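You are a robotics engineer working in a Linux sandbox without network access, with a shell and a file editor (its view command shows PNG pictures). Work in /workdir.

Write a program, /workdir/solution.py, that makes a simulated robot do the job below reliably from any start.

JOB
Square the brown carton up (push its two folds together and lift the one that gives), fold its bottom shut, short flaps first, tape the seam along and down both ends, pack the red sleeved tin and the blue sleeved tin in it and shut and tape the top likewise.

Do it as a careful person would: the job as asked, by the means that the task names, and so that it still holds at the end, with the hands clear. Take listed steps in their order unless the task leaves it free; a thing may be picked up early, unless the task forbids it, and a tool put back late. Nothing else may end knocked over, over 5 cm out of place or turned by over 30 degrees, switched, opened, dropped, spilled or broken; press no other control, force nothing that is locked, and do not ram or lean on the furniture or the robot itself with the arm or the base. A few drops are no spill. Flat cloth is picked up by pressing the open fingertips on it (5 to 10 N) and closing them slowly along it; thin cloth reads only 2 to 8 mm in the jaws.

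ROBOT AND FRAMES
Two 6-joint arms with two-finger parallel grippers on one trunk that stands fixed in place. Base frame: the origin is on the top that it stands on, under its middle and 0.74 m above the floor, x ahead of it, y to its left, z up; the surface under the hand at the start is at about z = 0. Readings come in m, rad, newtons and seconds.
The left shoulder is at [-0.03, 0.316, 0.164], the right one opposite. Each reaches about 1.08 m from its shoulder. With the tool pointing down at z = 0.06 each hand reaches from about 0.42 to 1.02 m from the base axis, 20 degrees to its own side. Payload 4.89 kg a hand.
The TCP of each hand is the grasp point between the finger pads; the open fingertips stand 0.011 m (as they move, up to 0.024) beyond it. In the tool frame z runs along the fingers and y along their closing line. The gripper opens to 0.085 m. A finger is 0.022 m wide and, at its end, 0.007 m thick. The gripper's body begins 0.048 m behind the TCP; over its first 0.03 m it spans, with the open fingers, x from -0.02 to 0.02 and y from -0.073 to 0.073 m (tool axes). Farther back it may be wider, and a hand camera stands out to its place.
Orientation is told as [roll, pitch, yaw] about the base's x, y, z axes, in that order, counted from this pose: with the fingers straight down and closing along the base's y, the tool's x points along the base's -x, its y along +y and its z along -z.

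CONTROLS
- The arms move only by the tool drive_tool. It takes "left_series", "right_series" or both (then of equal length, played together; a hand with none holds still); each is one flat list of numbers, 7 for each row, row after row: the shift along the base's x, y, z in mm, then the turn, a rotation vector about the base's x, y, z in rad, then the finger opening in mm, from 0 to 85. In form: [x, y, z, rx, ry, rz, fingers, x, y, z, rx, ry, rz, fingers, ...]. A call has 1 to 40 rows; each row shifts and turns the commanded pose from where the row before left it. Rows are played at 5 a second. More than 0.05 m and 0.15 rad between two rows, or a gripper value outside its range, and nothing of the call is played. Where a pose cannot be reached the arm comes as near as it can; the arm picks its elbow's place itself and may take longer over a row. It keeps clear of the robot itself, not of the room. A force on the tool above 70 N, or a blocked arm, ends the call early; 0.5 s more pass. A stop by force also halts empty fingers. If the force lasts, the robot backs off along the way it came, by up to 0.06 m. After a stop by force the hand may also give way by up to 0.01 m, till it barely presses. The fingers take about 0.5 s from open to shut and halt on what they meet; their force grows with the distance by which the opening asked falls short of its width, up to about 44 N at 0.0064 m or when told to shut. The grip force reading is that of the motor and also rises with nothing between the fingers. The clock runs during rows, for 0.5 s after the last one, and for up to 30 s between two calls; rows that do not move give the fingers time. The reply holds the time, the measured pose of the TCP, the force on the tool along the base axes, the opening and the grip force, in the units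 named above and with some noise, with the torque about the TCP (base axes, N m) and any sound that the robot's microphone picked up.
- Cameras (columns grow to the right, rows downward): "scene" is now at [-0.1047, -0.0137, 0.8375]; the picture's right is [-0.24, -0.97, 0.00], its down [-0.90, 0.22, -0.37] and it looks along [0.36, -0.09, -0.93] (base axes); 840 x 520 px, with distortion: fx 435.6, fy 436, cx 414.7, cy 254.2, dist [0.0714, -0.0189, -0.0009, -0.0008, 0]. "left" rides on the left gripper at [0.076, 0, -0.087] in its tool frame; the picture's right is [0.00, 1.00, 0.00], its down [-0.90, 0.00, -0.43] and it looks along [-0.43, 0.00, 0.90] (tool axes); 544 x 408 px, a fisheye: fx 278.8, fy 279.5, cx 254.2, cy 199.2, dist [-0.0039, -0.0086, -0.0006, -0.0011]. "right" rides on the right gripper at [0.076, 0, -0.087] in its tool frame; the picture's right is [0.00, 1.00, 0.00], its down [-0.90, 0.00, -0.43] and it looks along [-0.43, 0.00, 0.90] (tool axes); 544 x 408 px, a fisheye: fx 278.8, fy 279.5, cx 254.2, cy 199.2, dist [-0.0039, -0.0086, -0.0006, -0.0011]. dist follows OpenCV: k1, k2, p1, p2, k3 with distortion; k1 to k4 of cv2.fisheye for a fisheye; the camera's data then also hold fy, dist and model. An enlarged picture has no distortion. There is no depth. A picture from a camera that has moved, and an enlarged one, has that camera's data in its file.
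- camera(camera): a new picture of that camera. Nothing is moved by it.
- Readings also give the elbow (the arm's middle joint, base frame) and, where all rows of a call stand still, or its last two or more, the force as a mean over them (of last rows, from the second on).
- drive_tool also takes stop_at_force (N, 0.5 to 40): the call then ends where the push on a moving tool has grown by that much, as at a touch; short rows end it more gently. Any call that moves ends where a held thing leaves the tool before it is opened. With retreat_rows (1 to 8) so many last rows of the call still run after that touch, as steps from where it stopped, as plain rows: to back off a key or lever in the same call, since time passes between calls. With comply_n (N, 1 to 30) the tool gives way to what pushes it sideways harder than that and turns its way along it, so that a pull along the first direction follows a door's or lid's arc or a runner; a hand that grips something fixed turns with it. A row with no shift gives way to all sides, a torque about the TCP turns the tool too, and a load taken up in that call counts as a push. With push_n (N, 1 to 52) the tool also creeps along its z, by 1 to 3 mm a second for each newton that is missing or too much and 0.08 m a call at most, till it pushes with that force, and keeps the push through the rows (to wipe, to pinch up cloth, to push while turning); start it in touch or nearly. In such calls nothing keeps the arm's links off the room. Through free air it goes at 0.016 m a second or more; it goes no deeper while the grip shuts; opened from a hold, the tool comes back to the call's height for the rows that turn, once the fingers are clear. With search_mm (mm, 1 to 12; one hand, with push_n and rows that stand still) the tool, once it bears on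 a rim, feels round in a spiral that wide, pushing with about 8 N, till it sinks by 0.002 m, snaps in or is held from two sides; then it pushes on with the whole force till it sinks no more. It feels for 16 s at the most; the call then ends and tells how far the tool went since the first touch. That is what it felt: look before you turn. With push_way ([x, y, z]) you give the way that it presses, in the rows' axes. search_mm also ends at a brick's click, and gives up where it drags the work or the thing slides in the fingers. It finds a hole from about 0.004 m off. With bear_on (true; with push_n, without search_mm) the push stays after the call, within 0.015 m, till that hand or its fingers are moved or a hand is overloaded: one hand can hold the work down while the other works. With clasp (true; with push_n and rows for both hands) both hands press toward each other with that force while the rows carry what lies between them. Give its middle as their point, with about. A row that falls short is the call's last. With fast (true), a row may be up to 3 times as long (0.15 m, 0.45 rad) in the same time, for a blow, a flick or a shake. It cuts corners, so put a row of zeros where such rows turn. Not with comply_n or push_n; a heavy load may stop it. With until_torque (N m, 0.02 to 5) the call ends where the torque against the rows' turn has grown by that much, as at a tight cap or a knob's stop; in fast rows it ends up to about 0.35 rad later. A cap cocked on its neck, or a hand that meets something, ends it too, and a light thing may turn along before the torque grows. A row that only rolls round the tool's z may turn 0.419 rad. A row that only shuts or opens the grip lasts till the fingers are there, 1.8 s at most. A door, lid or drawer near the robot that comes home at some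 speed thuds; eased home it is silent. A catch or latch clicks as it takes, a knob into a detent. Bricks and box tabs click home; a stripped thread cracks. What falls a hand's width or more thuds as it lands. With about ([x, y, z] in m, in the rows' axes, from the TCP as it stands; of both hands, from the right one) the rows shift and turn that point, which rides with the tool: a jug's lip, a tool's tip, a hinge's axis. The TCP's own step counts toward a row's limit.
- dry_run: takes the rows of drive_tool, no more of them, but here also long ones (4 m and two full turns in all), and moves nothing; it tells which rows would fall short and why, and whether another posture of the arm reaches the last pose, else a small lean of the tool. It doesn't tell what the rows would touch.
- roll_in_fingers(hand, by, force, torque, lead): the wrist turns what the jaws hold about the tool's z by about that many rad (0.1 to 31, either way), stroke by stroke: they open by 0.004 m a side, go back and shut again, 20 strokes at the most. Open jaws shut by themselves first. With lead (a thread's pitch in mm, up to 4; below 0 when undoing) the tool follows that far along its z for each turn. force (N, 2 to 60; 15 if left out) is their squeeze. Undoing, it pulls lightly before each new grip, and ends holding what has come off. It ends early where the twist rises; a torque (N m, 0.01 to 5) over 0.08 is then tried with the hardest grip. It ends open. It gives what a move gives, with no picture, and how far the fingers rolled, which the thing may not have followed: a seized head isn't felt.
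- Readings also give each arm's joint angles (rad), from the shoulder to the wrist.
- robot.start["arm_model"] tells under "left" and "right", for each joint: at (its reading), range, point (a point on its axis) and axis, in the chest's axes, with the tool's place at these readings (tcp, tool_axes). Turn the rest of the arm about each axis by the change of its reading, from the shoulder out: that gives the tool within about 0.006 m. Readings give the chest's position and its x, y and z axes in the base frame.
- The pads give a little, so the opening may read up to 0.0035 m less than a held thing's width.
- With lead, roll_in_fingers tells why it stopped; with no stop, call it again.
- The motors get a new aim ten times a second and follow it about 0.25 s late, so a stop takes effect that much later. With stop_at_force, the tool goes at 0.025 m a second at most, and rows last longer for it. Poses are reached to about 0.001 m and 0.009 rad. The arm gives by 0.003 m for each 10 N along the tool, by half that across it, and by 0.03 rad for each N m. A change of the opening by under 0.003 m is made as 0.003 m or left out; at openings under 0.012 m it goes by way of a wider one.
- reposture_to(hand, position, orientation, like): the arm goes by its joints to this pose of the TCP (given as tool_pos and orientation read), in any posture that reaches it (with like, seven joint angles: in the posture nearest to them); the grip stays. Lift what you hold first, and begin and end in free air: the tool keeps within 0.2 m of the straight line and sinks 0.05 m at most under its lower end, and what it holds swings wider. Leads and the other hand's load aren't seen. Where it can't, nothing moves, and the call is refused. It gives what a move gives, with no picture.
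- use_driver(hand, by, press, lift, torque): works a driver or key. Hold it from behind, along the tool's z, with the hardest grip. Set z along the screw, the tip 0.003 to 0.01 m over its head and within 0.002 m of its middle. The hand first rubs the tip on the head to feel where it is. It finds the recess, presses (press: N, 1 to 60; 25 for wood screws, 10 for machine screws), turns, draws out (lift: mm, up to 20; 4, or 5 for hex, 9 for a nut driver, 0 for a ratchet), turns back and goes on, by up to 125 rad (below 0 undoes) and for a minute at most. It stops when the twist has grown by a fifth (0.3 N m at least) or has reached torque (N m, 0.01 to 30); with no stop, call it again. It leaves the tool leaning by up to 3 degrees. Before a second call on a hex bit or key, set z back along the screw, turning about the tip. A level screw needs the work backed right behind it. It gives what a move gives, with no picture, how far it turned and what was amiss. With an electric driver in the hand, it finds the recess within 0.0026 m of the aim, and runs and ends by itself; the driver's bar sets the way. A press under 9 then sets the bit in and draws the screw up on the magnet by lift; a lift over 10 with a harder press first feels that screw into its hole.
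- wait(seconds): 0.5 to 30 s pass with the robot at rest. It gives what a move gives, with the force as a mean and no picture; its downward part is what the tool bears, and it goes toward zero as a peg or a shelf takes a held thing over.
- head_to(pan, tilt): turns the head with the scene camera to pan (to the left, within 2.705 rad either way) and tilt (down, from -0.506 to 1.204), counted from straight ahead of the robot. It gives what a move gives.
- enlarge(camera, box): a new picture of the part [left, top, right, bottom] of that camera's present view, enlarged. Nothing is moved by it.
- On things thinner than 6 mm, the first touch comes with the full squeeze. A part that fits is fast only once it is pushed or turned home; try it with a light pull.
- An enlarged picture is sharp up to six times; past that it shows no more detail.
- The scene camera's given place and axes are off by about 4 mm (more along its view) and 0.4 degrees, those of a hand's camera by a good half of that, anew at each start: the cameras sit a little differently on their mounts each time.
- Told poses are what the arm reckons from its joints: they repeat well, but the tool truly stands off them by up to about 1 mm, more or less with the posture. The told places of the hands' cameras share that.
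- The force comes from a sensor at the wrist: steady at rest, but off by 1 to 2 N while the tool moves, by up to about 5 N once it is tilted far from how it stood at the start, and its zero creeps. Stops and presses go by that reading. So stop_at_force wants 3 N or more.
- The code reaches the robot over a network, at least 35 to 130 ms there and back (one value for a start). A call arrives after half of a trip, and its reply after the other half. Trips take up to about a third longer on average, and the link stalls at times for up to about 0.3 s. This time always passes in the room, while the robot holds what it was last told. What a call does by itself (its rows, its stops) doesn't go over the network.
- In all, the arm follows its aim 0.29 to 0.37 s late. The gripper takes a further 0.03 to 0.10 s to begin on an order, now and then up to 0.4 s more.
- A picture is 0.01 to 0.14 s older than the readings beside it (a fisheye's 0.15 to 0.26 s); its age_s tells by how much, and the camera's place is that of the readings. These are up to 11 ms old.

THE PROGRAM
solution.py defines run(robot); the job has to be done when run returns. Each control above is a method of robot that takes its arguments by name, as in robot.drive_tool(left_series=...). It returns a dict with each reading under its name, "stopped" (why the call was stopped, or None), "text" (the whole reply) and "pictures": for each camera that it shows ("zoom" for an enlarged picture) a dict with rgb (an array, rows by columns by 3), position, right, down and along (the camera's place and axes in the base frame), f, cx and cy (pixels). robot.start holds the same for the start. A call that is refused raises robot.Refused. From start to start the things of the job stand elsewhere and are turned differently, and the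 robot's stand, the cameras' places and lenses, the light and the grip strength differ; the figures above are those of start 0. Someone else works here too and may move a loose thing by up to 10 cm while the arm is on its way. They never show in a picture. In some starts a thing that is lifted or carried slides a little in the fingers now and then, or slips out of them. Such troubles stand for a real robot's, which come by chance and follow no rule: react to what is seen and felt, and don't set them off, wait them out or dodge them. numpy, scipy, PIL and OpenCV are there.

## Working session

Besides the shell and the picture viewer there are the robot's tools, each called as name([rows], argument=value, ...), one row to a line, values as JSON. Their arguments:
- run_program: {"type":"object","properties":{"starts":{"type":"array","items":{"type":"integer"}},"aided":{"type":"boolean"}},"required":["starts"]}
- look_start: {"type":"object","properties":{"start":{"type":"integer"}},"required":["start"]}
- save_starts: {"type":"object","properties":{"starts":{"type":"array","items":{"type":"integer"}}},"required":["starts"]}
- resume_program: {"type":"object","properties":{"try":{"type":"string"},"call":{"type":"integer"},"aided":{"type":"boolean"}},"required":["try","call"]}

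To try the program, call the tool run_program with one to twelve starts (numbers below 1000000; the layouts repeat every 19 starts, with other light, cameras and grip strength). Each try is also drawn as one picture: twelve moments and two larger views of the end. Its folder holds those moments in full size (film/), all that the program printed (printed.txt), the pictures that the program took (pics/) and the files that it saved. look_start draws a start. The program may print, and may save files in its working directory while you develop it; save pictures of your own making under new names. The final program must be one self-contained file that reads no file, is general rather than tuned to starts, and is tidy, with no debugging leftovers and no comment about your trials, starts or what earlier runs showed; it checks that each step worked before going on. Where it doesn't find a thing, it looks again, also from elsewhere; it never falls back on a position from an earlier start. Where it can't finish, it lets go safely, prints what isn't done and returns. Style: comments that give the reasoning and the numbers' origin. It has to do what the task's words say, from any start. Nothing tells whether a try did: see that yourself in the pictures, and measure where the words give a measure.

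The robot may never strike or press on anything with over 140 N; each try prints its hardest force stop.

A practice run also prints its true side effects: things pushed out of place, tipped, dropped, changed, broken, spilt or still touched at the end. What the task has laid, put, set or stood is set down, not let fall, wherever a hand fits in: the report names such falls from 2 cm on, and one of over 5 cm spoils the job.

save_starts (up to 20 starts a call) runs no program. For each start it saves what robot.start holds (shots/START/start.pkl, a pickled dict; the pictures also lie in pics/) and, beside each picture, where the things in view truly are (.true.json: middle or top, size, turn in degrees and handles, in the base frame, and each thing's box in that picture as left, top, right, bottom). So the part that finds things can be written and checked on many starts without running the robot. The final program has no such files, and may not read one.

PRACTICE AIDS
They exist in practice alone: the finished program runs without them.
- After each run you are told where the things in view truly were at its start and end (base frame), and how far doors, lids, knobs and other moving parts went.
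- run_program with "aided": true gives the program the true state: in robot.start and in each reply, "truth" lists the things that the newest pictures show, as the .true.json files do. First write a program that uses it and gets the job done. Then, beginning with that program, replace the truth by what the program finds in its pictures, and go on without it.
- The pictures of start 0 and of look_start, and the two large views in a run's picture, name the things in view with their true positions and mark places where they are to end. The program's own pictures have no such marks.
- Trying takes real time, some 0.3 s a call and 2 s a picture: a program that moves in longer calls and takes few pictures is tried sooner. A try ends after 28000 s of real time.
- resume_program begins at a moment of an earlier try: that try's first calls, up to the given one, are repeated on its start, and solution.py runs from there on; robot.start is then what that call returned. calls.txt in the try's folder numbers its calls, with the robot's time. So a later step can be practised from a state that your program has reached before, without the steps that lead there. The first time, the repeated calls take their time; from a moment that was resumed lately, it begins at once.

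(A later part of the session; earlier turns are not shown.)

```bash
cd /workdir; dev/l.sh 042 5
```

```text
STEP 5 stand it bottom up real 40
61 stand_bottom_up:1522/roll:1516 t=155 |l p[264,104,91] F[0.0,1.6,0.5] M[-0.16,0.03,-0.08] w60.0 |r p[317,-175,92] F[0.6,0.2,1.0] M[-0.15,0.04,0.13] w0.0
62 stand_bottom_up:1522/roll:1516 t=157 |l p[268,86,91] F[-1.1,5.9,1.5] M[-0.07,0.06,-0.17] w60.4 |r p[314,-157,93] F[1.9,-4.4,0.6] M[-0.16,0.05,0.09] w0.0
63 stand_bottom_up:1522/roll:1516 t=161 |l p[281,103,140] F[-6.5,5.7,1.0] M[-0.07,-0.28,0.32] w60.4 |r p[311,-142,150] F[1.6,-4.2,0.9] M[-0.29,0.02,0.09] w0.0
64 stand_bottom_up:1522/roll:1516 t=162 |l p[281,103,129] F[-5.5,5.0,3.3] M[-0.16,-0.15,0.29] w60.8 |r p[311,-143,139] F[0.8,-3.9,3.2] M[-0.16,0.07,0.13] w0.0
65 stand_bottom_up:1522/roll:1516 t=164 |l p[277,122,128] F[-5.4,-0.1,1.1] M[0.1,-0.32,0.29] w60.0 |r p[315,-161,138] F[0.9,1.0,0.6] M[-0.21,0.11,0.12] w0.0
66 stand_bottom_up:1522/roll:1516 t=165 |l p[274,141,148] F[-5.6,0.4,0.0] M[0.0,-0.16,0.37] w60.0 |r p[318,-181,158] F[0.7,0.6,0.0] M[-0.1,0.08,0.11] w0.0
  flaps lb=0 rb=-0 [('brown carton', [[0.213, -0.029, 0.127], -79.0, 90]), ('red sleeved tin', [[0.157, 0.14, 0.021], -90.0, 0]), ('brown carton inside', [[0.289, -0.014, 0.171], -79.0]), ('blue sleeved tin', [
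  box [ 0.2886 -0.0143  0.127 ] thought [ 0.29   -0.0185  0.125 ] turned 1.0
STEP 6 steer real 62
71 steer:1536 t=181 |l p[213,-29,238] F[0.4,-0.5,0.9] M[0.09,0.04,-0.01] w40.0
72 steer:1537/grip:462 t=182 |l p[213,-29,238] F[0.5,-0.5,0.8] M[0.09,0.05,-0.01] w12.0
73 steer:1538/grip:462 t=184 |l p[213,-29,238] F[0.5,-0.7,0.9] M[0.12,0.04,-0.06] w3.6
74 steer:1539 t=189 |l p[233,51,239] F[0.4,-0.4,0.0] M[0.03,0.03,-0.02] w3.6
75 steer:1540/grip:462 t=190 |l p[233,51,239] F[0.1,0.0,-0.3] M[0.03,-0.01,-0.02] w30.0
76 steer:1541 t=192 |l p[233,51,299] F[0.4,0.3,0.0] M[0.0,0.03,-0.03] w30.0
  flaps bb=0 fb=0 lb=0 rb=-0 [('brown carton', [[0.233, 0.051, 0.127], -135.0, 90]), ('red sleeved tin', [[0.157, 0.14, 0.021], -90.0, 0]), ('brown carton inside', [[0.288, -0.003, 0.171], -135.0]), ('blue slee
  box [ 0.2874 -0.0034  0.127 ] thought [ 0.288 -0.004  0.125] turned 0.0
STEP 7 fetch the gun real 79
80 hand_picture:949/wait:465 t=201 |l p[290,385,502] F[0.6,0.1,0.1] M[0.01,-0.01,0.07] w30.0 |r p[283,-516,102] F[-0.6,-0.3,-0.4] M[0.04,-0.02,-0.01] w49.6
81 loose_thing:1005/hand_picture:953 t=201 camera right
  find gun (272 -513 -173.8) 0.23 true (290 -490 28.0)
  find gun (292 -491 28.7) 0.56 true -
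84 carry:1434/pick:1408 t=208 |r p[271,-524,75] F[-0.5,0.0,-0.2] M[0.0,0.02,0.0] w49.6
85 carry:1434/pick:1409 t=211 |r p[250,-535,31] F[-0.5,0.1,0.1] M[0.02,-0.05,0.02] w49.6
86 pick:1410/grip:462 t=213 |r p[250,-535,32] F[-0.5,0.7,1.1] M[-0.02,0.11,-0.05] w22.0
87 carry:1434/pick:1414 t=214 |r p[250,-536,82] F[-0.6,-0.2,-5.0] M[-0.2,0.27,-0.03] w22.0
89 carry:1435/put:1424 t=220 |r p[393,-321,52] F[1.0,-0.1,0.0] M[-0.24,0.31,0.18] w22.0
90 carry:1435/put:1425 t=222 |r p[394,-322,33] F[1.1,1.3,0.9] M[-0.36,0.1,0.12] w22.0
91 put:1426/grip:462 t=224 |r p[393,-321,33] F[0.3,0.2,0.3] M[-0.05,0.01,0.07] w50.4
92 carry:1435/put:1429 t=226 |r p[374,-356,101] F[0.8,0.1,0.0] M[-0.05,0.06,0.08] w50.8
STEP 8 short flaps real 101
96 fold_short_flaps:1552 t=242 |l p[387,96,239] F[-0.7,-0.1,1.2] M[0.07,-0.14,-0.05] w0.0 |r p[188,-103,240] F[0.3,0.1,0.5] M[-0.04,0.03,0.04] w0.0
97 fold_short_flaps:1553 t=248 |l p[321,30,174] F[-0.5,-1.4,3.9] M[0.07,-0.06,-0.05] w0.0 |r p[254,-37,175] F[1.2,2.1,2.5] M[0.06,-0.02,0.03] w0.0
98 fold_short_flaps:1554/wait:465 t=251 |l p[321,30,174] F[-0.3,-1.3,3.7] M[0.05,-0.08,-0.04] w0.0 |r p[254,-37,175] F[1.1,2.0,2.6] M[0.07,-0.03,0.04] w0.0
99 fold_short_flaps:1555 t=254 |l p[343,52,288] F[-0.9,0.5,0.9] M[-0.01,-0.15,-0.04] w0.0 |r p[231,-60,289] F[0.1,-0.1,-0.4] M[0.02,-0.02,0.02] w0.0
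STEP 9 long flaps real 122
103 fold_long_flaps:1567 t=267 |r p[306,-22,228] F[0.0,0.3,0.2] M[-0.07,0.02,0.05] w85.2
104 fold_long_flaps:1568 t=269 |r p[306,-22,185] F[-0.6,0.1,3.5] M[0.01,-0.07,0.03] w85.6
105 fold_long_flaps:1569 t=271 |l p[208,91,229] F[-1.3,1.5,0.5] M[-0.1,-0.09,0.09] w0.0
106 fold_long_flaps:1570 t=277 |l p[267,20,208] F[-2.8,4.1,1.8] M[-0.22,-0.03,-0.03] w0.0
107 fold_long_flaps:1571/press:473 t=278 |l p[268,20,205] F[-2.7,4.0,2.1] M[-0.23,-0.06,-0.01] w0.0
108 fold_long_flaps:1571/press:473 t=280 |l p[267,20,203] F[-2.1,3.0,1.3] M[-0.17,-0.06,0.02] w0.0
109 fold_long_flaps:1571/press:473 t=281 |l p[268,20,201] F[-2.8,3.5,1.7] M[-0.2,-0.03,-0.01] w0.0
110 fold_long_flaps:1571/press:473 t=283 |l p[267,20,199] F[-2.8,2.9,1.5] M[-0.16,-0.02,-0.03] w0.0
111 fold_long_flaps:1571/press:473 t=284 |l p[268,20,196] F[-3.6,3.4,1.8] M[-0.18,-0.1,0.03] w0.0
112 fold_long_flaps:1571/press:473 t=286 |l p[267,20,195] F[-1.5,3.1,1.4] M[-0.17,-0.04,-0.03] w0.0
113 fold_long_flaps:1571/press:473 t=287 |l p[267,20,193] F[-1.6,2.8,1.5] M[-0.15,-0.04,-0.01] w0.0
114 fold_long_flaps:1571/press:473 t=288 |l p[267,20,191] F[-1.9,2.2,1.8] M[-0.05,-0.11,0.08] w0.0
```

```bash
cd /workdir; ls runs/042_start16/film runs/042_start16/pics | tr '\n' ' '; python - <<'E'
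import cv2,numpy as np,glob
R='/workdir/runs/042_start16/'
fs=sorted(glob.glob(R+'pics/*.png'))
sel=[f for f in fs if 'right' in f and not '000' in f]+[fs[-1]]+sorted(glob.glob(R+'film/*.png'))[-2:]
ims=[cv2.resize(cv2.imread(f),(800,int(800*cv2.imread(f).shape[0]/cv2.imread(f).shape[1]))) for f in sel]
H=max(i.shape[0] for i in ims); ims=[cv2.copyMakeBorder(i,0,H-i.shape[0],0,0,0) for i in ims]
cv2.imwrite('/workdir/v/a.png',np.vstack([np.hstack(ims[:2]),np.hstack(ims[2:4])])); print(sel)
E
```

```text
runs/042_start16/film: 00_93s.png 01_101s.png 02_118s.png 03_124s.png 04_145s.png 05_164s.png 06_184s.png 07_204s.png 08_231s.png 09_248s.png 10_280s.png 11_289s.png  runs/042_start16/pics: 055_zoom.json 055_zoom.png 056_scene.json 056_scene.png 079_zoom.json 079_zoom.png 093_zoom.json 093_zoom.png 104_zoom.json 104_zoom.png 107_right.json 107_right.png 109_scene.json 109_scene.png 146_scene.json 146_scene.png ['/workdir/runs/042_start16/pics/107_right.png', '/workdir/runs/042_start16/pics/146_scene.png', '/workdir/runs/042_start16/film/10_280s.png', '/workdir/runs/042_start16/film/11_289s.png']
```

View /workdir/v/a.png

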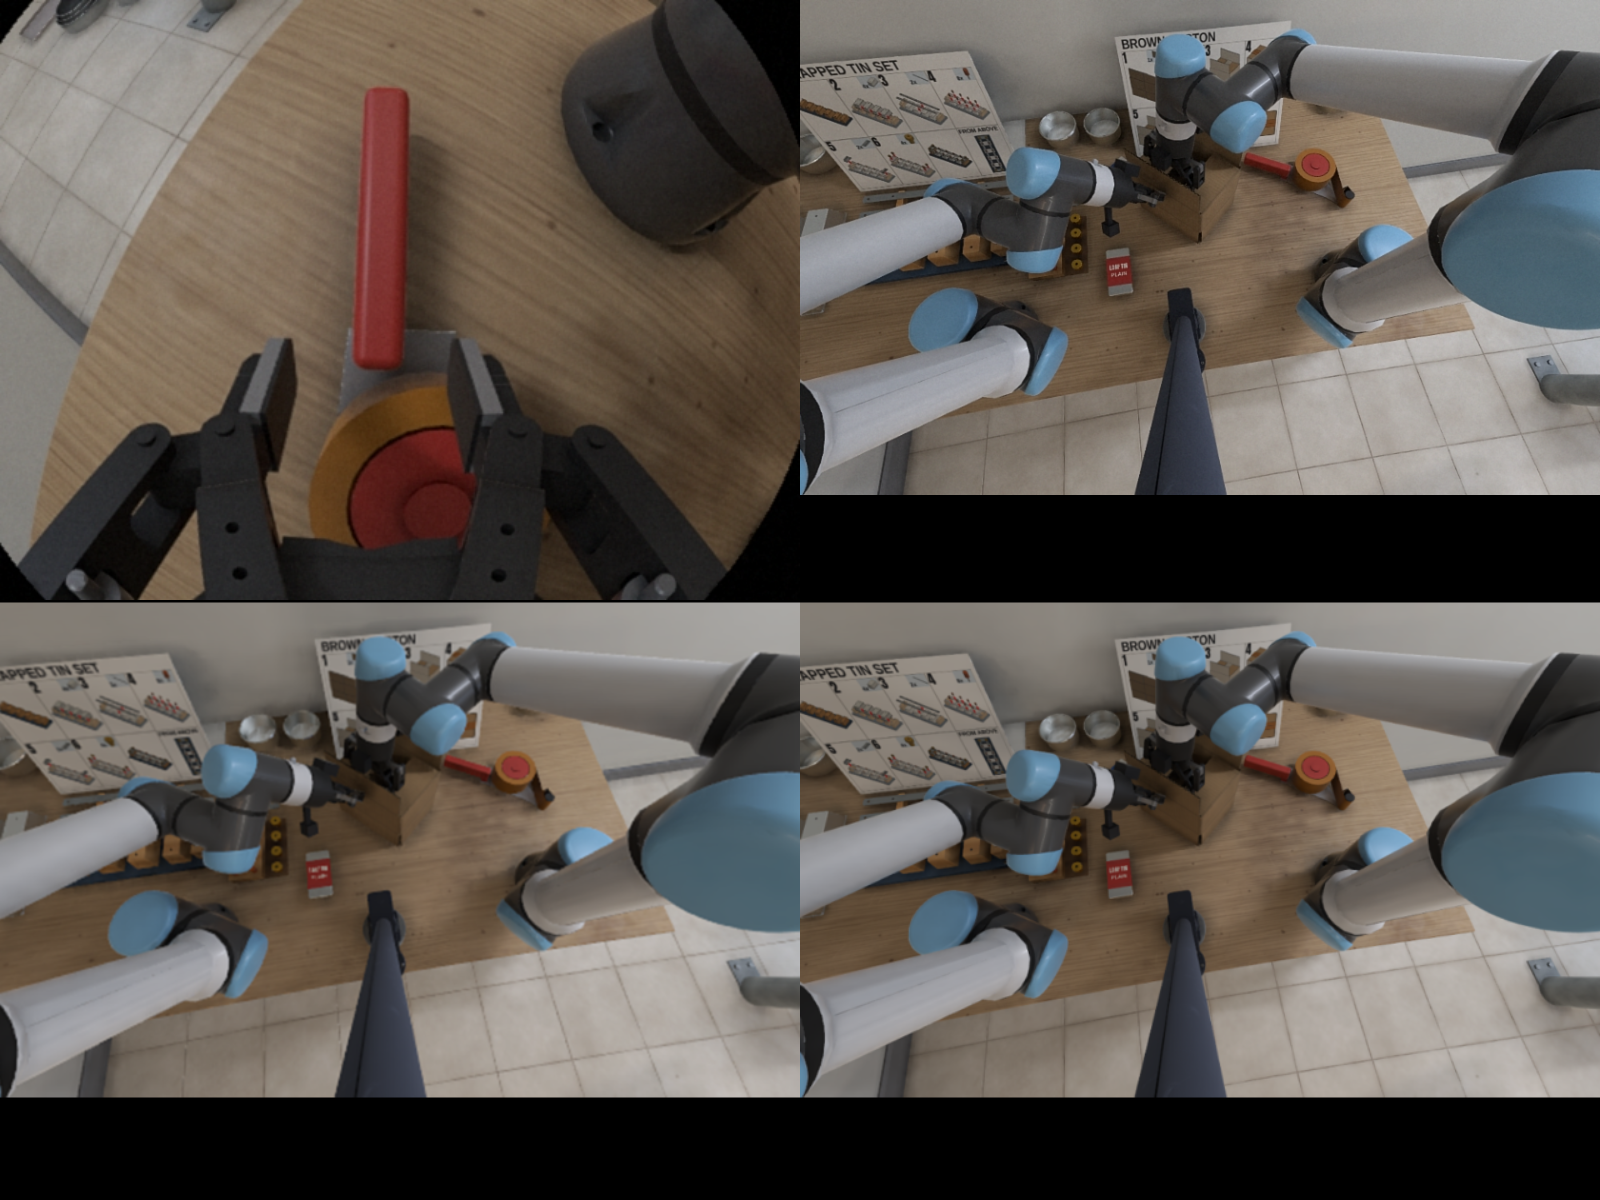

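```bash
cd /workdir; for r in 023 025; do echo == $r; cut -c1-230 runs/${r}_*/printed.txt | tail -32; done
```

```text
== 023
f30 t=103 |l p[202,-6,257] F[-61.6,15.6,12.2] M[-0.02,0.48,0.21] w0.0 |r p[359,-53,258] F[59.7,-18.5,-1.2] M[-0.35,-0.72,0.15] w0.0
 bb=9 bt=0 bw=90 fb=9 ft=-1 lb=72 lt=-0 lw=90 rb=72 rt=-0 rw=90 [[0.204, -0.023, 0.127], -95.0, 90]
f60 t=105 |l p[201,-6,258] F[-5.8,3.0,-0.9] M[-0.16,-0.05,0.05] w0.0 |r p[360,-54,258] F[5.7,-1.8,-1.0] M[-0.07,0.04,0.05] w0.0 {stops so far: 1,the hardest at 92 N}
 bb=9 bt=1 bw=90 fb=9 ft=-1 lb=72 lt=-0 lw=90 rb=72 rt=-0 rw=90 [[0.205, -0.023, 0.127], -96.0, 90]
f85 t=108 |l p[202,-5,257] F[-5.6,3.2,-1.3] M[-0.23,-0.09,0.06] w0.0 |r p[360,-55,258] F[5.0,-1.7,-0.2] M[-0.12,0.0,0.01] w0.0 {stops so far: 2,the hardest at 92 N}
 bb=9 bt=2 bw=90 fb=9 ft=-1 lb=73 lt=-0 lw=90 rb=73 rt=-0 rw=90 [[0.205, -0.023, 0.127], -96.0, 90]
f90 t=110 |l p[204,-5,257] F[-5.6,3.1,-0.9] M[-0.22,-0.02,0.04] w0.0 |r p[360,-56,258] F[6.1,-0.8,-1.3] M[-0.15,0.11,0.05] w0.0 {stops so far: 3,the hardest at 92 N}
 bb=9 bt=2 bw=90 fb=9 ft=-2 lb=73 lt=-0 lw=90 rb=73 rt=-0 rw=90 [[0.206, -0.022, 0.127], -96.0, 90]
f94 t=113 |l p[204,-5,257] F[-6.1,3.9,-0.1] M[-0.23,-0.09,0.07] w0.0 |r p[360,-56,258] F[6.7,-1.6,-0.7] M[-0.08,0.18,0.08] w0.0 {stops so far: 4,the hardest at 92 N}
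 bb=9 bt=2 bw=90 fb=9 ft=-2 lb=73 lt=-0 lw=90 rb=73 rt=-0 rw=90 [[0.206, -0.022, 0.127], -97.0, 90]
after 0 bb=10 bt=2 bw=90 fb=10 ft=-2 lb=74 lt=-0 lw=90 rb=74 rt=-0 rw=90 [[0.207, -0.022, 0.127], -97.0, 90]
hold t=148 |l p[203,-5,257] F[-5.1,3.0,0.7] M[-0.19,-0.03,0.04] w0.0 |r p[359,-54,258] F[5.7,-1.5,-0.7] M[-0.04,0.1,0.11] w0.0 {stops so far: 6,the hardest at 92 N}
after 30 bb=10 bt=2 bw=90 fb=10 ft=-0 lb=74 lt=-0 lw=90 rb=74 rt=-0 rw=90 [[0.206, -0.021, 0.127], -97.0, 90]
hold t=181 |l p[203,-4,257] F[-5.0,2.4,-0.2] M[-0.15,-0.03,0.03] w0.0 |r p[358,-54,257] F[5.4,-2.1,-1.1] M[0.07,0.06,0.07] w0.0 {stops so far: 8,the hardest at 93 N}
hold t=212 |l p[203,-4,257] F[-4.9,1.8,0.0] M[-0.1,-0.05,0.04] w0.0 |r p[358,-54,258] F[5.3,-2.0,-0.8] M[0.08,0.08,0.06] w0.0 {stops so far: 8,the hardest at 93 N}
hold t=243 |l p[203,-5,257] F[-4.9,1.5,-0.1] M[-0.1,-0.06,0.05] w0.0 |r p[358,-54,258] F[5.0,-1.7,-0.4] M[0.09,0.06,0.06] w0.0 {stops so far: 8,the hardest at 93 N}
after 90 bb=11 bt=2 bw=90 fb=11 ft=-0 lb=75 lt=-0 lw=90 rb=75 rt=-0 rw=90 [[0.206, -0.02, 0.127], -97.0, 90]
30 s later bb=11 bt=2 bw=90 fb=11 ft=-0 lb=75 lt=-0 lw=90 rb=75 rt=-0 rw=90 [[0.206, -0.02, 0.126], -97.0, 90]
== 025
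s t=104 |l p[280,33,158] F[1.2,-1.8,0.8] M[-0.14,0.02,-0.02] w0.0 |r p[280,-89,157] F[0.5,2.3,1.8] M[-0.03,0.08,0.04] w0.0
 bb=0 bt=0 bw=92 fb=0 ft=0 lb=138 lt=-0 lw=88 rb=139 rt=-0 rw=88 [[0.203, -0.025, 0.126], -90.0, 90]
after 2 bb=0 bt=0 bw=92 fb=0 ft=0 lb=82 lt=-0 lw=88 rb=82 rt=-0 rw=88 [[0.203, -0.025, 0.127], -90.0, 90]
s t=118 |l p[281,34,157] F[0.0,-1.4,0.5] M[-0.19,-0.06,0.0] w0.0 |r p[280,-88,157] F[0.1,3.2,1.1] M[-0.09,0.03,0.01] w0.0
 bb=0 bt=0 bw=92 fb=0 ft=0 lb=139 lt=-0 lw=88 rb=139 rt=-0 rw=88 [[0.203, -0.025, 0.126], -90.0, 90]
after 30 bb=0 bt=0 bw=92 fb=0 ft=0 lb=84 lt=-0 lw=88 rb=84 rt=-0 rw=88 [[0.203, -0.025, 0.127], -90.0, 90]
s t=160 |l p[280,34,158] F[-0.6,-1.4,0.9] M[-0.12,-0.07,0.01] w0.0 |r p[281,-89,157] F[1.3,2.8,0.1] M[-0.06,0.08,0.03] w0.0
 bb=0 bt=0 bw=93 fb=0 ft=0 lb=139 lt=-0 lw=87 rb=139 rt=-0 rw=87 [[0.203, -0.025, 0.126], -89.0, 90]
after 60 bb=0 bt=0 bw=93 fb=0 ft=0 lb=84 lt=-0 lw=87 rb=84 rt=-0 rw=87 [[0.202, -0.025, 0.127], -89.0, 90]
f30 t=234 |l p[218,-14,253] F[-6.7,2.1,-1.4] M[-0.17,-0.01,0.04] w0.0 |r p[343,-41,253] F[6.3,-1.0,-1.3] M[-0.03,-0.05,0.05] w0.0
 bb=26 bt=0 bw=90 fb=25 ft=0 lb=85 lt=-0 lw=90 rb=85 rt=-0 rw=90 [[0.204, -0.024, 0.127], -94.0, 90]
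f60 t=237 |l p[240,-15,236] F[-3.9,-1.2,3.5] M[-0.07,-0.11,0.05] w0.0 |r p[321,-41,236] F[4.5,0.7,4.4] M[-0.04,0.13,0.09] w0.0
 bb=53 bt=0 bw=90 fb=52 ft=0 lb=87 lt=-0 lw=90 rb=87 rt=-0 rw=90 [[0.204, -0.024, 0.126], -93.0, 90]
f85 t=241 |l p[263,-15,215] F[-3.9,0.8,2.1] M[-0.21,-0.09,0.03] w0.0 |r p[299,-41,215] F[4.0,-0.2,3.0] M[0.0,0.07,0.07] w0.0
 bb=80 bt=1 bw=90 fb=80 ft=0 lb=89 lt=-0 lw=90 rb=89 rt=-0 rw=90 [[0.205, -0.024, 0.126], -93.0, 90]
f90 t=243 |l p[264,-15,210] F[-1.7,1.0,2.5] M[-0.19,0.05,-0.01] w0.0 |r p[298,-41,210] F[3.5,0.6,3.3] M[-0.09,0.08,0.05] w0.0
 bb=85 bt=1 bw=90 fb=85 ft=0 lb=89 lt=-0 lw=90 rb=89 rt=-0 rw=90 [[0.205, -0.024, 0.126], -93.0, 90]
f94 t=246 |l p[264,-15,207] F[-0.5,0.7,2.7] M[-0.13,-0.1,0.02] w0.0 |r p[298,-41,207] F[0.4,0.1,3.0] M[0.03,0.1,0.04] w0.0
 bb=88 bt=1 bw=90 fb=88 ft=0 lb=90 lt=-0 lw=90 rb=90 rt=-0 rw=90 [[0.205, -0.024, 0.126], -93.0, 90]
after 0 bb=50 bt=1 bw=90 fb=49 ft=0 lb=87 lt=-0 lw=90 rb=87 rt=-0 rw=90 [[0.205, -0.024, 0.127], -93.0, 90]
after 30 bb=52 bw=90 fb=52 ft=0 lb=87 lt=-0 lw=90 rb=87 rt=-0 rw=90 [[0.205, -0.024, 0.127], -93.0, 90]
after 90 bb=52 bw=90 fb=52 ft=0 lb=87 lt=-0 lw=90 rb=87 rt=-0 rw=90 [[0.205, -0.024, 0.127], -93.0, 90]
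30 s later bb=52 bw=90 fb=52 ft=0 lb=87 lt=-0 lw=90 rb=87 rt=-0 rw=90 [[0.205, -0.024, 0.127], -93.0, 90]
```

```bash
cd /workdir; python - <<'E'
s=open('src/d_see.py').read()
s=s.replace("strength / (strength + 0.4), 0.25)","strength / (strength + 0.4), 0.33)")
s=s.replace('''                                     for s in (1, -1) for z in (0.014, 0.044)])),
''','''                                     for s in (1, -1) for z in (0.014, 0.044)],
                                   *[straight([x, HANDLE_LINE - 0.007, 0.042], [x, HANDLE_LINE + 0.007, 0.042], s * X, 2)
                                     for x, s in ((-0.153, -1), (-0.025, 1))])),
''')
a=s.index('        place, score = find(self.without_gun(self.hand_picture'); b=s.index('        if name in TINS and place')
s=s[:a]+'''        picture = self.without_gun(self.hand_picture(arm), name, places)
        place, score = OUTLINES[name].refine(picture, places[name], 0.003, (0.012, 5))
        if score > FOUND and (apart(place, places[name]) < np.array([0.007, 0.06])).all():
            return places[name]   # that is within this camera's own error
        place, score = find(picture, name, places[name])
        if score < FOUND:
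            place = self.find_things([name], places)[0][name]
'''+s[b:]
open('src/d_see.py','w').write(s)
E
cat >> dev/see.py <<'E'
def shots(r):
    """(log entry, picture data) for each picture of a dev run"""
    L=[json.loads(l) for l in open(r+'/truth.jsonl')]; F=[f for f in sorted(glob.glob(r+'/pics/*.png')) if '/000_' not in f]
    F=F[-len(L):]; return [(l,xlib.loadpic(f),f) for l,f in zip(L,F)]
class FakeCell:
    def __init__(s,l,D):
        s.arms=s.left,s.right=S.Arm('left'),S.Arm('right')
        for a,q,w in zip(s.arms,l['q'],l['w']): a.joints=np.array(q); a.width=w; a.tool=a.shape(a.joints)[0]
        s.robot=s; s.D=D
    def camera(s,camera): return {'pictures':{camera:s.D}}
    def wait(s,t): pass
    def other(s,a): return s.right if a is s.left else s.left
def picture_of(l,D):
    c=FakeCell(l,D); e=S.Eyes(c); e.mount=np.array(l['corr'])
    return e.scene_picture(D) if l['cam'] in('scene','zoom') else e.hand_picture(getattr(c,l['cam']))
def mm(f): p=S.table_place(f); return '(%.0f %.0f %.1f)'%(p[0]*1000,p[1]*1000,p[2])
def true_place(l,name):
    n,d={'carton':('brown carton',0),'gun':('red tape gun',0),'red tin':('red sleeved tin',90),'blue tin':('blue sleeved tin',90)}[name]
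    return next((S.on_table(*t['centre'][:2],t['yaw']+d) for t in l['truth'] or () if t['name']==n),None)
def sheet(ims,cols,W,path='/workdir/v/a.png'):
    ims=[cv2.resize(i,(W,int(W*i.shape[0]/i.shape[1])),interpolation=cv2.INTER_AREA) for i in ims]; H=max(i.shape[0] for i in ims)
    ims=[cv2.copyMakeBorder(i,0,H-i.shape[0],0,0,0) for i in ims]; ims+=[ims[0]*0]*(-len(ims)%cols)
    cv2.imwrite(path,np.vstack([np.hstack(ims[i:i+cols]) for i in range(0,len(ims),cols)])[...,::-1])
E
cat > /tmp/p6.py <<'E'
import sys; sys.path.insert(0,'/workdir/dev')
from see import *
ims=[]
for r in('039_start16','042_start16'):
  for l,D,f in shots('/workdir/runs/'+r):
    if l['cam'] in('left','right'):
        pic=picture_of(l,D); rgb=D['rgb'].copy(); n=min(l['places'],key=lambda n: S.norm(np.array(l['places'][n])[:2,3]-pic.position[:2]))
        p,sc=S.OUTLINES[n].refine(pic,np.array(l['places'][n]),0.003,(0.012,5)); q,s2=S.find(pic,n,p); print(n,mm(p),'%.2f'%sc,mm(q),'%.2f'%s2,'true',mm(true_place(l,n)))
        overlay(pic,rgb,S.OUTLINES[n],p); rgb[pic.image[...,3]<0.5]=rgb[pic.image[...,3]<0.5]//2+np.array([0,0,90],np.uint8); ims.append(rgb)
sheet(ims,3,544)
E
OMP_NUM_THREADS=1 python /tmp/p6.py
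```

```text
blue tin (385 121 80.4) 0.49 (385 121 80.6) 0.49 true (388 120 -99.0)
red tin (159 117 64.4) 0.54 (159 117 64.5) 0.54 true (162 115 64.0)
gun (291 -490 27.5) 0.46 (273 -513 -169.8) 0.32 true (290 -490 28.0)
```

View /workdir/v/a.png

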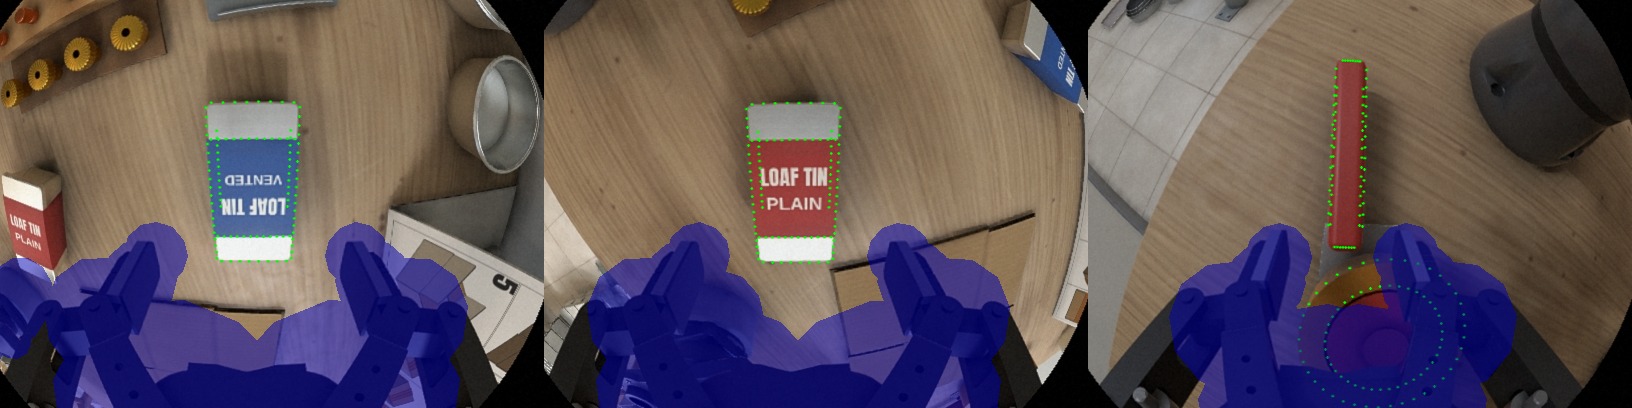

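```bash
cd /workdir; python - <<'E'
s=open('src/d_see.py').read()
s=s.replace("(-0.02, -0.06, 0.035))]","(-0.02, -0.068, 0.025))]").replace("((0.004, 0.012, 0.015), (0.006, -0.005, 0.016), (0.012, -0.03, 0.024),","((0.004, 0.01, 0.014), (0.008, -0.008, 0.016), (0.016, -0.03, 0.022),")
open('src/d_see.py','w').write(s)
s=open('src/e_job.py').read()
s=s.replace('''        def moves(outward, radius):
            hinge, found = outward * INNER[1] + Z * (top - CARD), []
''','''        def moves(outward):
            hinge, found = outward * INNER[1] + Z * (top - CARD), []
''').replace('''flap_hand(ground, hinge, outward, rotation, angle, radius) for angle in (-25, *sweep(0, 90, 10), 60, 30)]''','''flap_hand(ground, hinge, outward, rotation, angle, np.interp(angle, [0, 40], [0.067, 0.048]))
                         for angle in (-20, *sweep(-5, 90, 10), 60, 30)]''')
s=s.replace("moves(Y, 0.05)","moves(Y)").replace("moves(-Y, 0.055)","moves(-Y)")
s=s.replace('''        cell.drive({right: [raised(hold.poses[1], -0.003)]}, 0.005, guard=15)
''','''        cell.drive({right: [raised(hold.poses[1], -0.012)]}, 0.005, guard=15)
''').replace("for lean, camera in product((5, 10, 0), (-1, 1))]","for lean, camera in product((0, 5), (-1, 1))]")
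open('src/e_job.py','w').write(s)
E
cat > /tmp/x.py <<'E'
def _flaps(tag):
    r=SPY.enlarge(camera='scene',box=[300,120,520,300]); T={t['name']:t for t in r['truth']}
    log('   ',tag,' '.join('%s=%.0f'%(''.join(w[0] for w in k.split()[2:4]),t['now']) for k,t in sorted(T.items()) if 'now' in t and 'carton' in k),[(t['centre'],t['yaw']) for k,t in T.items() if k=='brown carton'],[(t['top'],t['yaw']) for k,t in T.items() if k=='brown carton inside'])
def fold_long_flaps(self):
        cell, left, right = self.cell, self.left, self.right
        first, hold, second = self.plan.long_folding(self.box)
        cell.begin(first, hold)
        unloaded = left.force; _flaps('begin')
        cell.drive({right: [raised(hold.poses[1], 0.04)]}, 0.02)
        cell.drive({right: [raised(hold.poses[1], -0.012)]}, 0.005, guard=15); _flaps('held')
        cell.play([first], 1, 2, 0.02)
        for k in range(2,8):
            cell.drive({left:[first.poses[k]],right:[right.aim]},0.005); _flaps(k)
        cell.play([first], 8, -3, 0.005, guard=15); _flaps('shut')
        cell.press(left, -Z, 8, 0.0003, unloaded)
        cell.play([hold], 0, 1, 0.02); _flaps('off')
        left.engaged = True
        cell.begin(second)
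        left.engaged = False
        cell.play([second], 1, 2, 0.02)
        cell.play([second], 2, -3, 0.005, guard=15); _flaps('second')
        cell.wait(2)
        cell.play([first, second], -3, None, 0.015); _flaps('end')
        cell.blocks["box"] = self.box.roofed()
Job.fold_long_flaps=fold_long_flaps
E
python dev/build.py dev 042 9 last=10 /tmp/x.py
```

```text
resume 042_start16 call 99
```

resume_program(try="042_start16", call=99, aided=true)

```text
start 16: the program ran to its end; ended at 295 s after 32 calls; force stops 0; side effects: order carton left bottom is still touched; order carton right bottom is still touched; order carton front bottom is still touched; picture: runs/043_start16/film.png
truly, at the start (base frame, m): brown carton middle [0.25, -0.112, 0.002], turned -103.0 degrees; red sleeved tin middle [0.162, 0.115, 0.021], turned -26.0 degrees; brown carton inside top [0.207, -0.102, 0.079], turned -103.0 degrees; blue sleeved tin middle [0.388, 0.12, 0.021], turned 171.0 degrees; round pie tin middle [0.62, 0.28, 0.023], turned -90.0 degrees; round pie tin middle [0.615, 0.155, 0.023], turned -90.0 degrees; leaflet middle [0.593, -0.146, 0.133], turned -92.0 degrees; end handle middle [0.425, 0.257, 0.009], turned -90.0 degrees; end handle middle [0.425, 0.332, 0.009], turned -90.0 degrees; tack pin middle [0.324, 0.3, 0.025], turned -90.0 degrees; thumb nut middle [0.324, 0.245, 0.018], turned -90.0 degrees; tack pin middle [0.324, 0.345, 0.025], turned -90.0 degrees; tack pin middle [0.281, 0.3, 0.025], turned -90.0 degrees; thumb nut middle [0.281, 0.245, 0.018], turned -90.0 degrees; tack pin middle [0.281, 0.345, 0.025], turned -90.0 degrees; tack pin middle [0.238, 0.3, 0.025], turned -90.0 degrees
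truly, at the end (base frame, m): brown carton middle [0.285, 0.005, 0.126], turned -135.0 degrees; red sleeved tin middle [0.157, 0.14, 0.021], turned -90.0 degrees; brown carton inside top [0.339, -0.049, 0.171], turned -135.0 degrees; blue sleeved tin middle [0.432, 0.13, 0.021], turned -135.0 degrees; brown carton front bottom flap middle [0.286, 0.005, 0.215], turned to 1.9 degrees (shut 90.0, open 0.0); brown carton left bottom flap middle [0.381, -0.005, 0.167], turned to 100.0 degrees (shut 90.0, open 0.0); brown carton right bottom flap middle [0.292, -0.098, 0.166], turned to 100.8 degrees (shut 90.0, open 0.0); brown carton back bottom flap middle [0.388, -0.109, 0.215], turned to -0.3 degrees (shut 90.0, open 0.0); brown carton right wall middle [0.264, -0.123, 0.126], turned to 87.4 degrees (shut 90.0, open 0.0); brown carton left wall middle [0.409, 0.02, 0.126], turned to 87.4 degrees (shut 90.0, open 0.0); brown carton back wall middle [0.388, -0.109, 0.126], turned to 92.6 degrees (shut 90.0, open 0.0); brown carton front top flap middle [0.284, 0.007, 0.038], turned to -2.2 degrees (shut 90.0, open 0.0); brown carton right top flap middle [0.264, -0.123, 0.042], turned to -0.0 degrees (shut 90.0, open 0.0); brown carton left top flap middle [0.409, 0.02, 0.042], turned to 0.2 degrees (shut 90.0, open 0.0); brown carton back top flap middle [0.386, -0.107, 0.038], turned to 4.0 degrees (shut 90.0, open 0.0); thumb nut middle [0.281, 0.245, 0.018], turned -90.0 degrees
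truly, parts that move: brown carton left wall turns from 90 (shut) to 0 (open) degrees: 2 at the start, 2 to 134.1 on the way, 87.4 at the end; brown carton left bottom flap turns from 90 (shut) to 0 (open) degrees: 0 at the start, 0 to 118.8 on the way, 100 at the end; brown carton left top flap turns from 90 (shut) to 0 (open) degrees: 0.2 at the start, 0.2 to 0.2 on the way, 0.2 at the end; brown carton front bottom flap turns from 90 (shut) to 0 (open) degrees: 0.1 at the start, -0.3 to 11.8 on the way, 1.9 at the end; brown carton front top flap turns from 90 (shut) to 0 (open) degrees: 0.1 at the start, -2.2 to 0.3 on the way, -2.2 at the end; brown carton back wall turns from 90 (shut) to 0 (open) degrees: 178 at the start, 45.9 to 178 on the way, 92.6 at the end; brown carton right bottom flap turns from 90 (shut) to 0 (open) degrees: -0 at the start, -0 to 115.7 on the way, 100.8 at the end; brown carton back bottom flap turns from 90 (shut) to 0 (open) degrees: 0 at the start, -0.4 to 0 on the way, -0.3 at the end
TROUBLE in 9 long flaps : the left hand found nothing to press on [('fold_long_flaps', 1788), ('press', 474)]
steps 9@100 real 38
```

```bash
cd /workdir; dev/l.sh 043
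```

```text
STEP 9 long flaps real 0
    begin bb=-0 bt=0 bw=93 fb=-0 ft=0 lb=66 lt=0 lw=87 rb=65 rt=-0 rw=87 [([0.235, 0.053, 0.127], -136.0)] [([0.288, -0.002, 0.171], -136.0)]
105 fold_long_flaps:1782 t=267 |r p[312,-29,226] F[-0.2,-0.4,0.3] M[0.06,-0.01,0.02] w85.2
106 fold_long_flaps:1783 t=270 |r p[312,-28,176] F[-0.3,0.1,3.3] M[0.04,-0.08,0.01] w85.2
    held bb=-0 bt=0 bw=93 fb=-0 ft=0 lb=101 lt=0 lw=87 rb=100 rt=-0 rw=87 [([0.234, 0.053, 0.126], -136.0)] [([0.288, -0.002, 0.171], -136.0)]
108 fold_long_flaps:1784 t=272 |l p[207,92,247] F[-1.1,1.7,0.1] M[-0.19,-0.08,0.03] w0.0
109 fold_long_flaps:1786 t=273 |l p[219,81,252] F[-1.5,2.6,0.7] M[-0.24,-0.12,0.02] w0.0 |r p[312,-28,176] F[-0.3,0.3,3.7] M[0.0,-0.06,0.0] w85.2
    2 bb=-0 bt=0 bw=93 fb=-0 ft=0 lb=101 lt=0 lw=87 rb=100 rt=-0 rw=87 [([0.234, 0.053, 0.126], -136.0)] [([0.288, -0.002, 0.171], -136.0)]
111 fold_long_flaps:1786 t=275 |l p[218,64,255] F[-1.2,4.1,-0.3] M[-0.25,-0.05,-0.01] w0.0 |r p[312,-28,176] F[0.3,-0.8,3.7] M[0.0,-0.03,-0.02] w85.2
    3 bb=-0 bt=0 bw=92 fb=4 ft=0 lb=101 lt=0 lw=88 rb=100 rt=-0 rw=88 [([0.234, 0.053, 0.127], -136.0)] [([0.288, -0.003, 0.171], -136.0)]
113 fold_long_flaps:1786 t=276 |l p[223,57,251] F[-2.6,4.2,1.8] M[-0.19,-0.03,-0.03] w0.0 |r p[313,-29,176] F[0.9,-1.4,3.3] M[0.01,-0.1,-0.01] w85.2
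    4 bb=-0 bt=2 bw=93 fb=11 ft=-0 lb=101 lt=0 lw=87 rb=100 rt=-0 rw=87 [([0.236, 0.051, 0.127], -136.0)] [([0.289, -0.004, 0.171], -136.0)]
115 fold_long_flaps:1786 t=277 |l p[230,51,245] F[-4.3,4.5,3.9] M[-0.17,-0.15,0.05] w0.0 |r p[313,-29,176] F[1.0,-1.3,3.1] M[-0.02,-0.06,0.0] w85.2
    5 bb=-0 bt=7 bw=93 fb=12 ft=-0 lb=101 lt=0 lw=87 rb=99 rt=-0 rw=87 [([0.242, 0.045, 0.127], -136.0)] [([0.295, -0.01, 0.171], -136.0)]
117 fold_long_flaps:1786 t=278 |l p[234,47,237] F[-3.7,4.9,3.9] M[-0.23,-0.06,-0.03] w0.0 |r p[313,-28,176] F[0.8,-1.4,2.9] M[0.05,-0.08,0.0] w85.2
    6 bb=-0 bt=10 bw=93 fb=12 ft=-0 lb=100 lt=0 lw=87 rb=99 rt=-0 rw=87 [([0.246, 0.04, 0.127], -136.0)] [([0.3, -0.015, 0.171], -136.0)]
119 fold_long_flaps:1786 t=280 |l p[237,44,229] F[-4.7,4.0,3.7] M[-0.15,-0.13,0.05] w0.0 |r p[312,-28,176] F[0.8,-1.4,3.0] M[0.05,-0.07,0.0] w85.2
    7 bb=-0 bt=12 bw=93 fb=10 ft=-0 lb=100 lt=0 lw=87 rb=99 rt=-0 rw=87 [([0.251, 0.035, 0.127], -135.0)] [([0.305, -0.02, 0.17], -135.0)]
121 fold_long_flaps:1787 t=283 |l p[266,21,207] F[-4.0,5.0,3.5] M[-0.21,-0.06,-0.01] w0.0
    shut bb=-0 bt=9 bw=93 fb=5 ft=-2 lb=100 lt=0 lw=87 rb=101 rt=-0 rw=87 [([0.284, 0.007, 0.126], -136.0)] [([0.338, -0.048, 0.171], -136.0)]
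123 fold_long_flaps:1788/press:473 t=284 |l p[266,21,206] F[-3.7,4.6,3.4] M[-0.12,-0.06,0.02] w0.0
124 fold_long_flaps:1788/press:473 t=286 |l p[266,21,204] F[-3.6,5.6,3.3] M[-0.21,-0.04,-0.01] w0.0
125 fold_long_flaps:1788/press:473 t=288 |l p[267,21,202] F[-3.9,4.5,2.7] M[-0.23,-0.07,-0.02] w0.0
126 fold_long_flaps:1788/press:473 t=289 |l p[266,21,200] F[-3.7,3.9,1.9] M[-0.26,-0.01,-0.06] w0.0
127 fold_long_flaps:1788/press:473 t=290 |l p[266,21,198] F[-3.0,4.3,2.3] M[-0.23,-0.01,-0.02] w0.0
128 fold_long_flaps:1788/press:473 t=292 |l p[266,21,196] F[-2.8,5.0,3.2] M[-0.17,0.02,-0.07] w0.0
129 fold_long_flaps:1788/press:473 t=293 |l p[266,21,195] F[-3.0,5.0,2.8] M[-0.14,-0.01,0.01] w0.0
130 fold_long_flaps:1788/press:473 t=295 |l p[266,21,194] F[-3.8,3.8,2.5] M[-0.17,-0.07,0.01] w0.0
```

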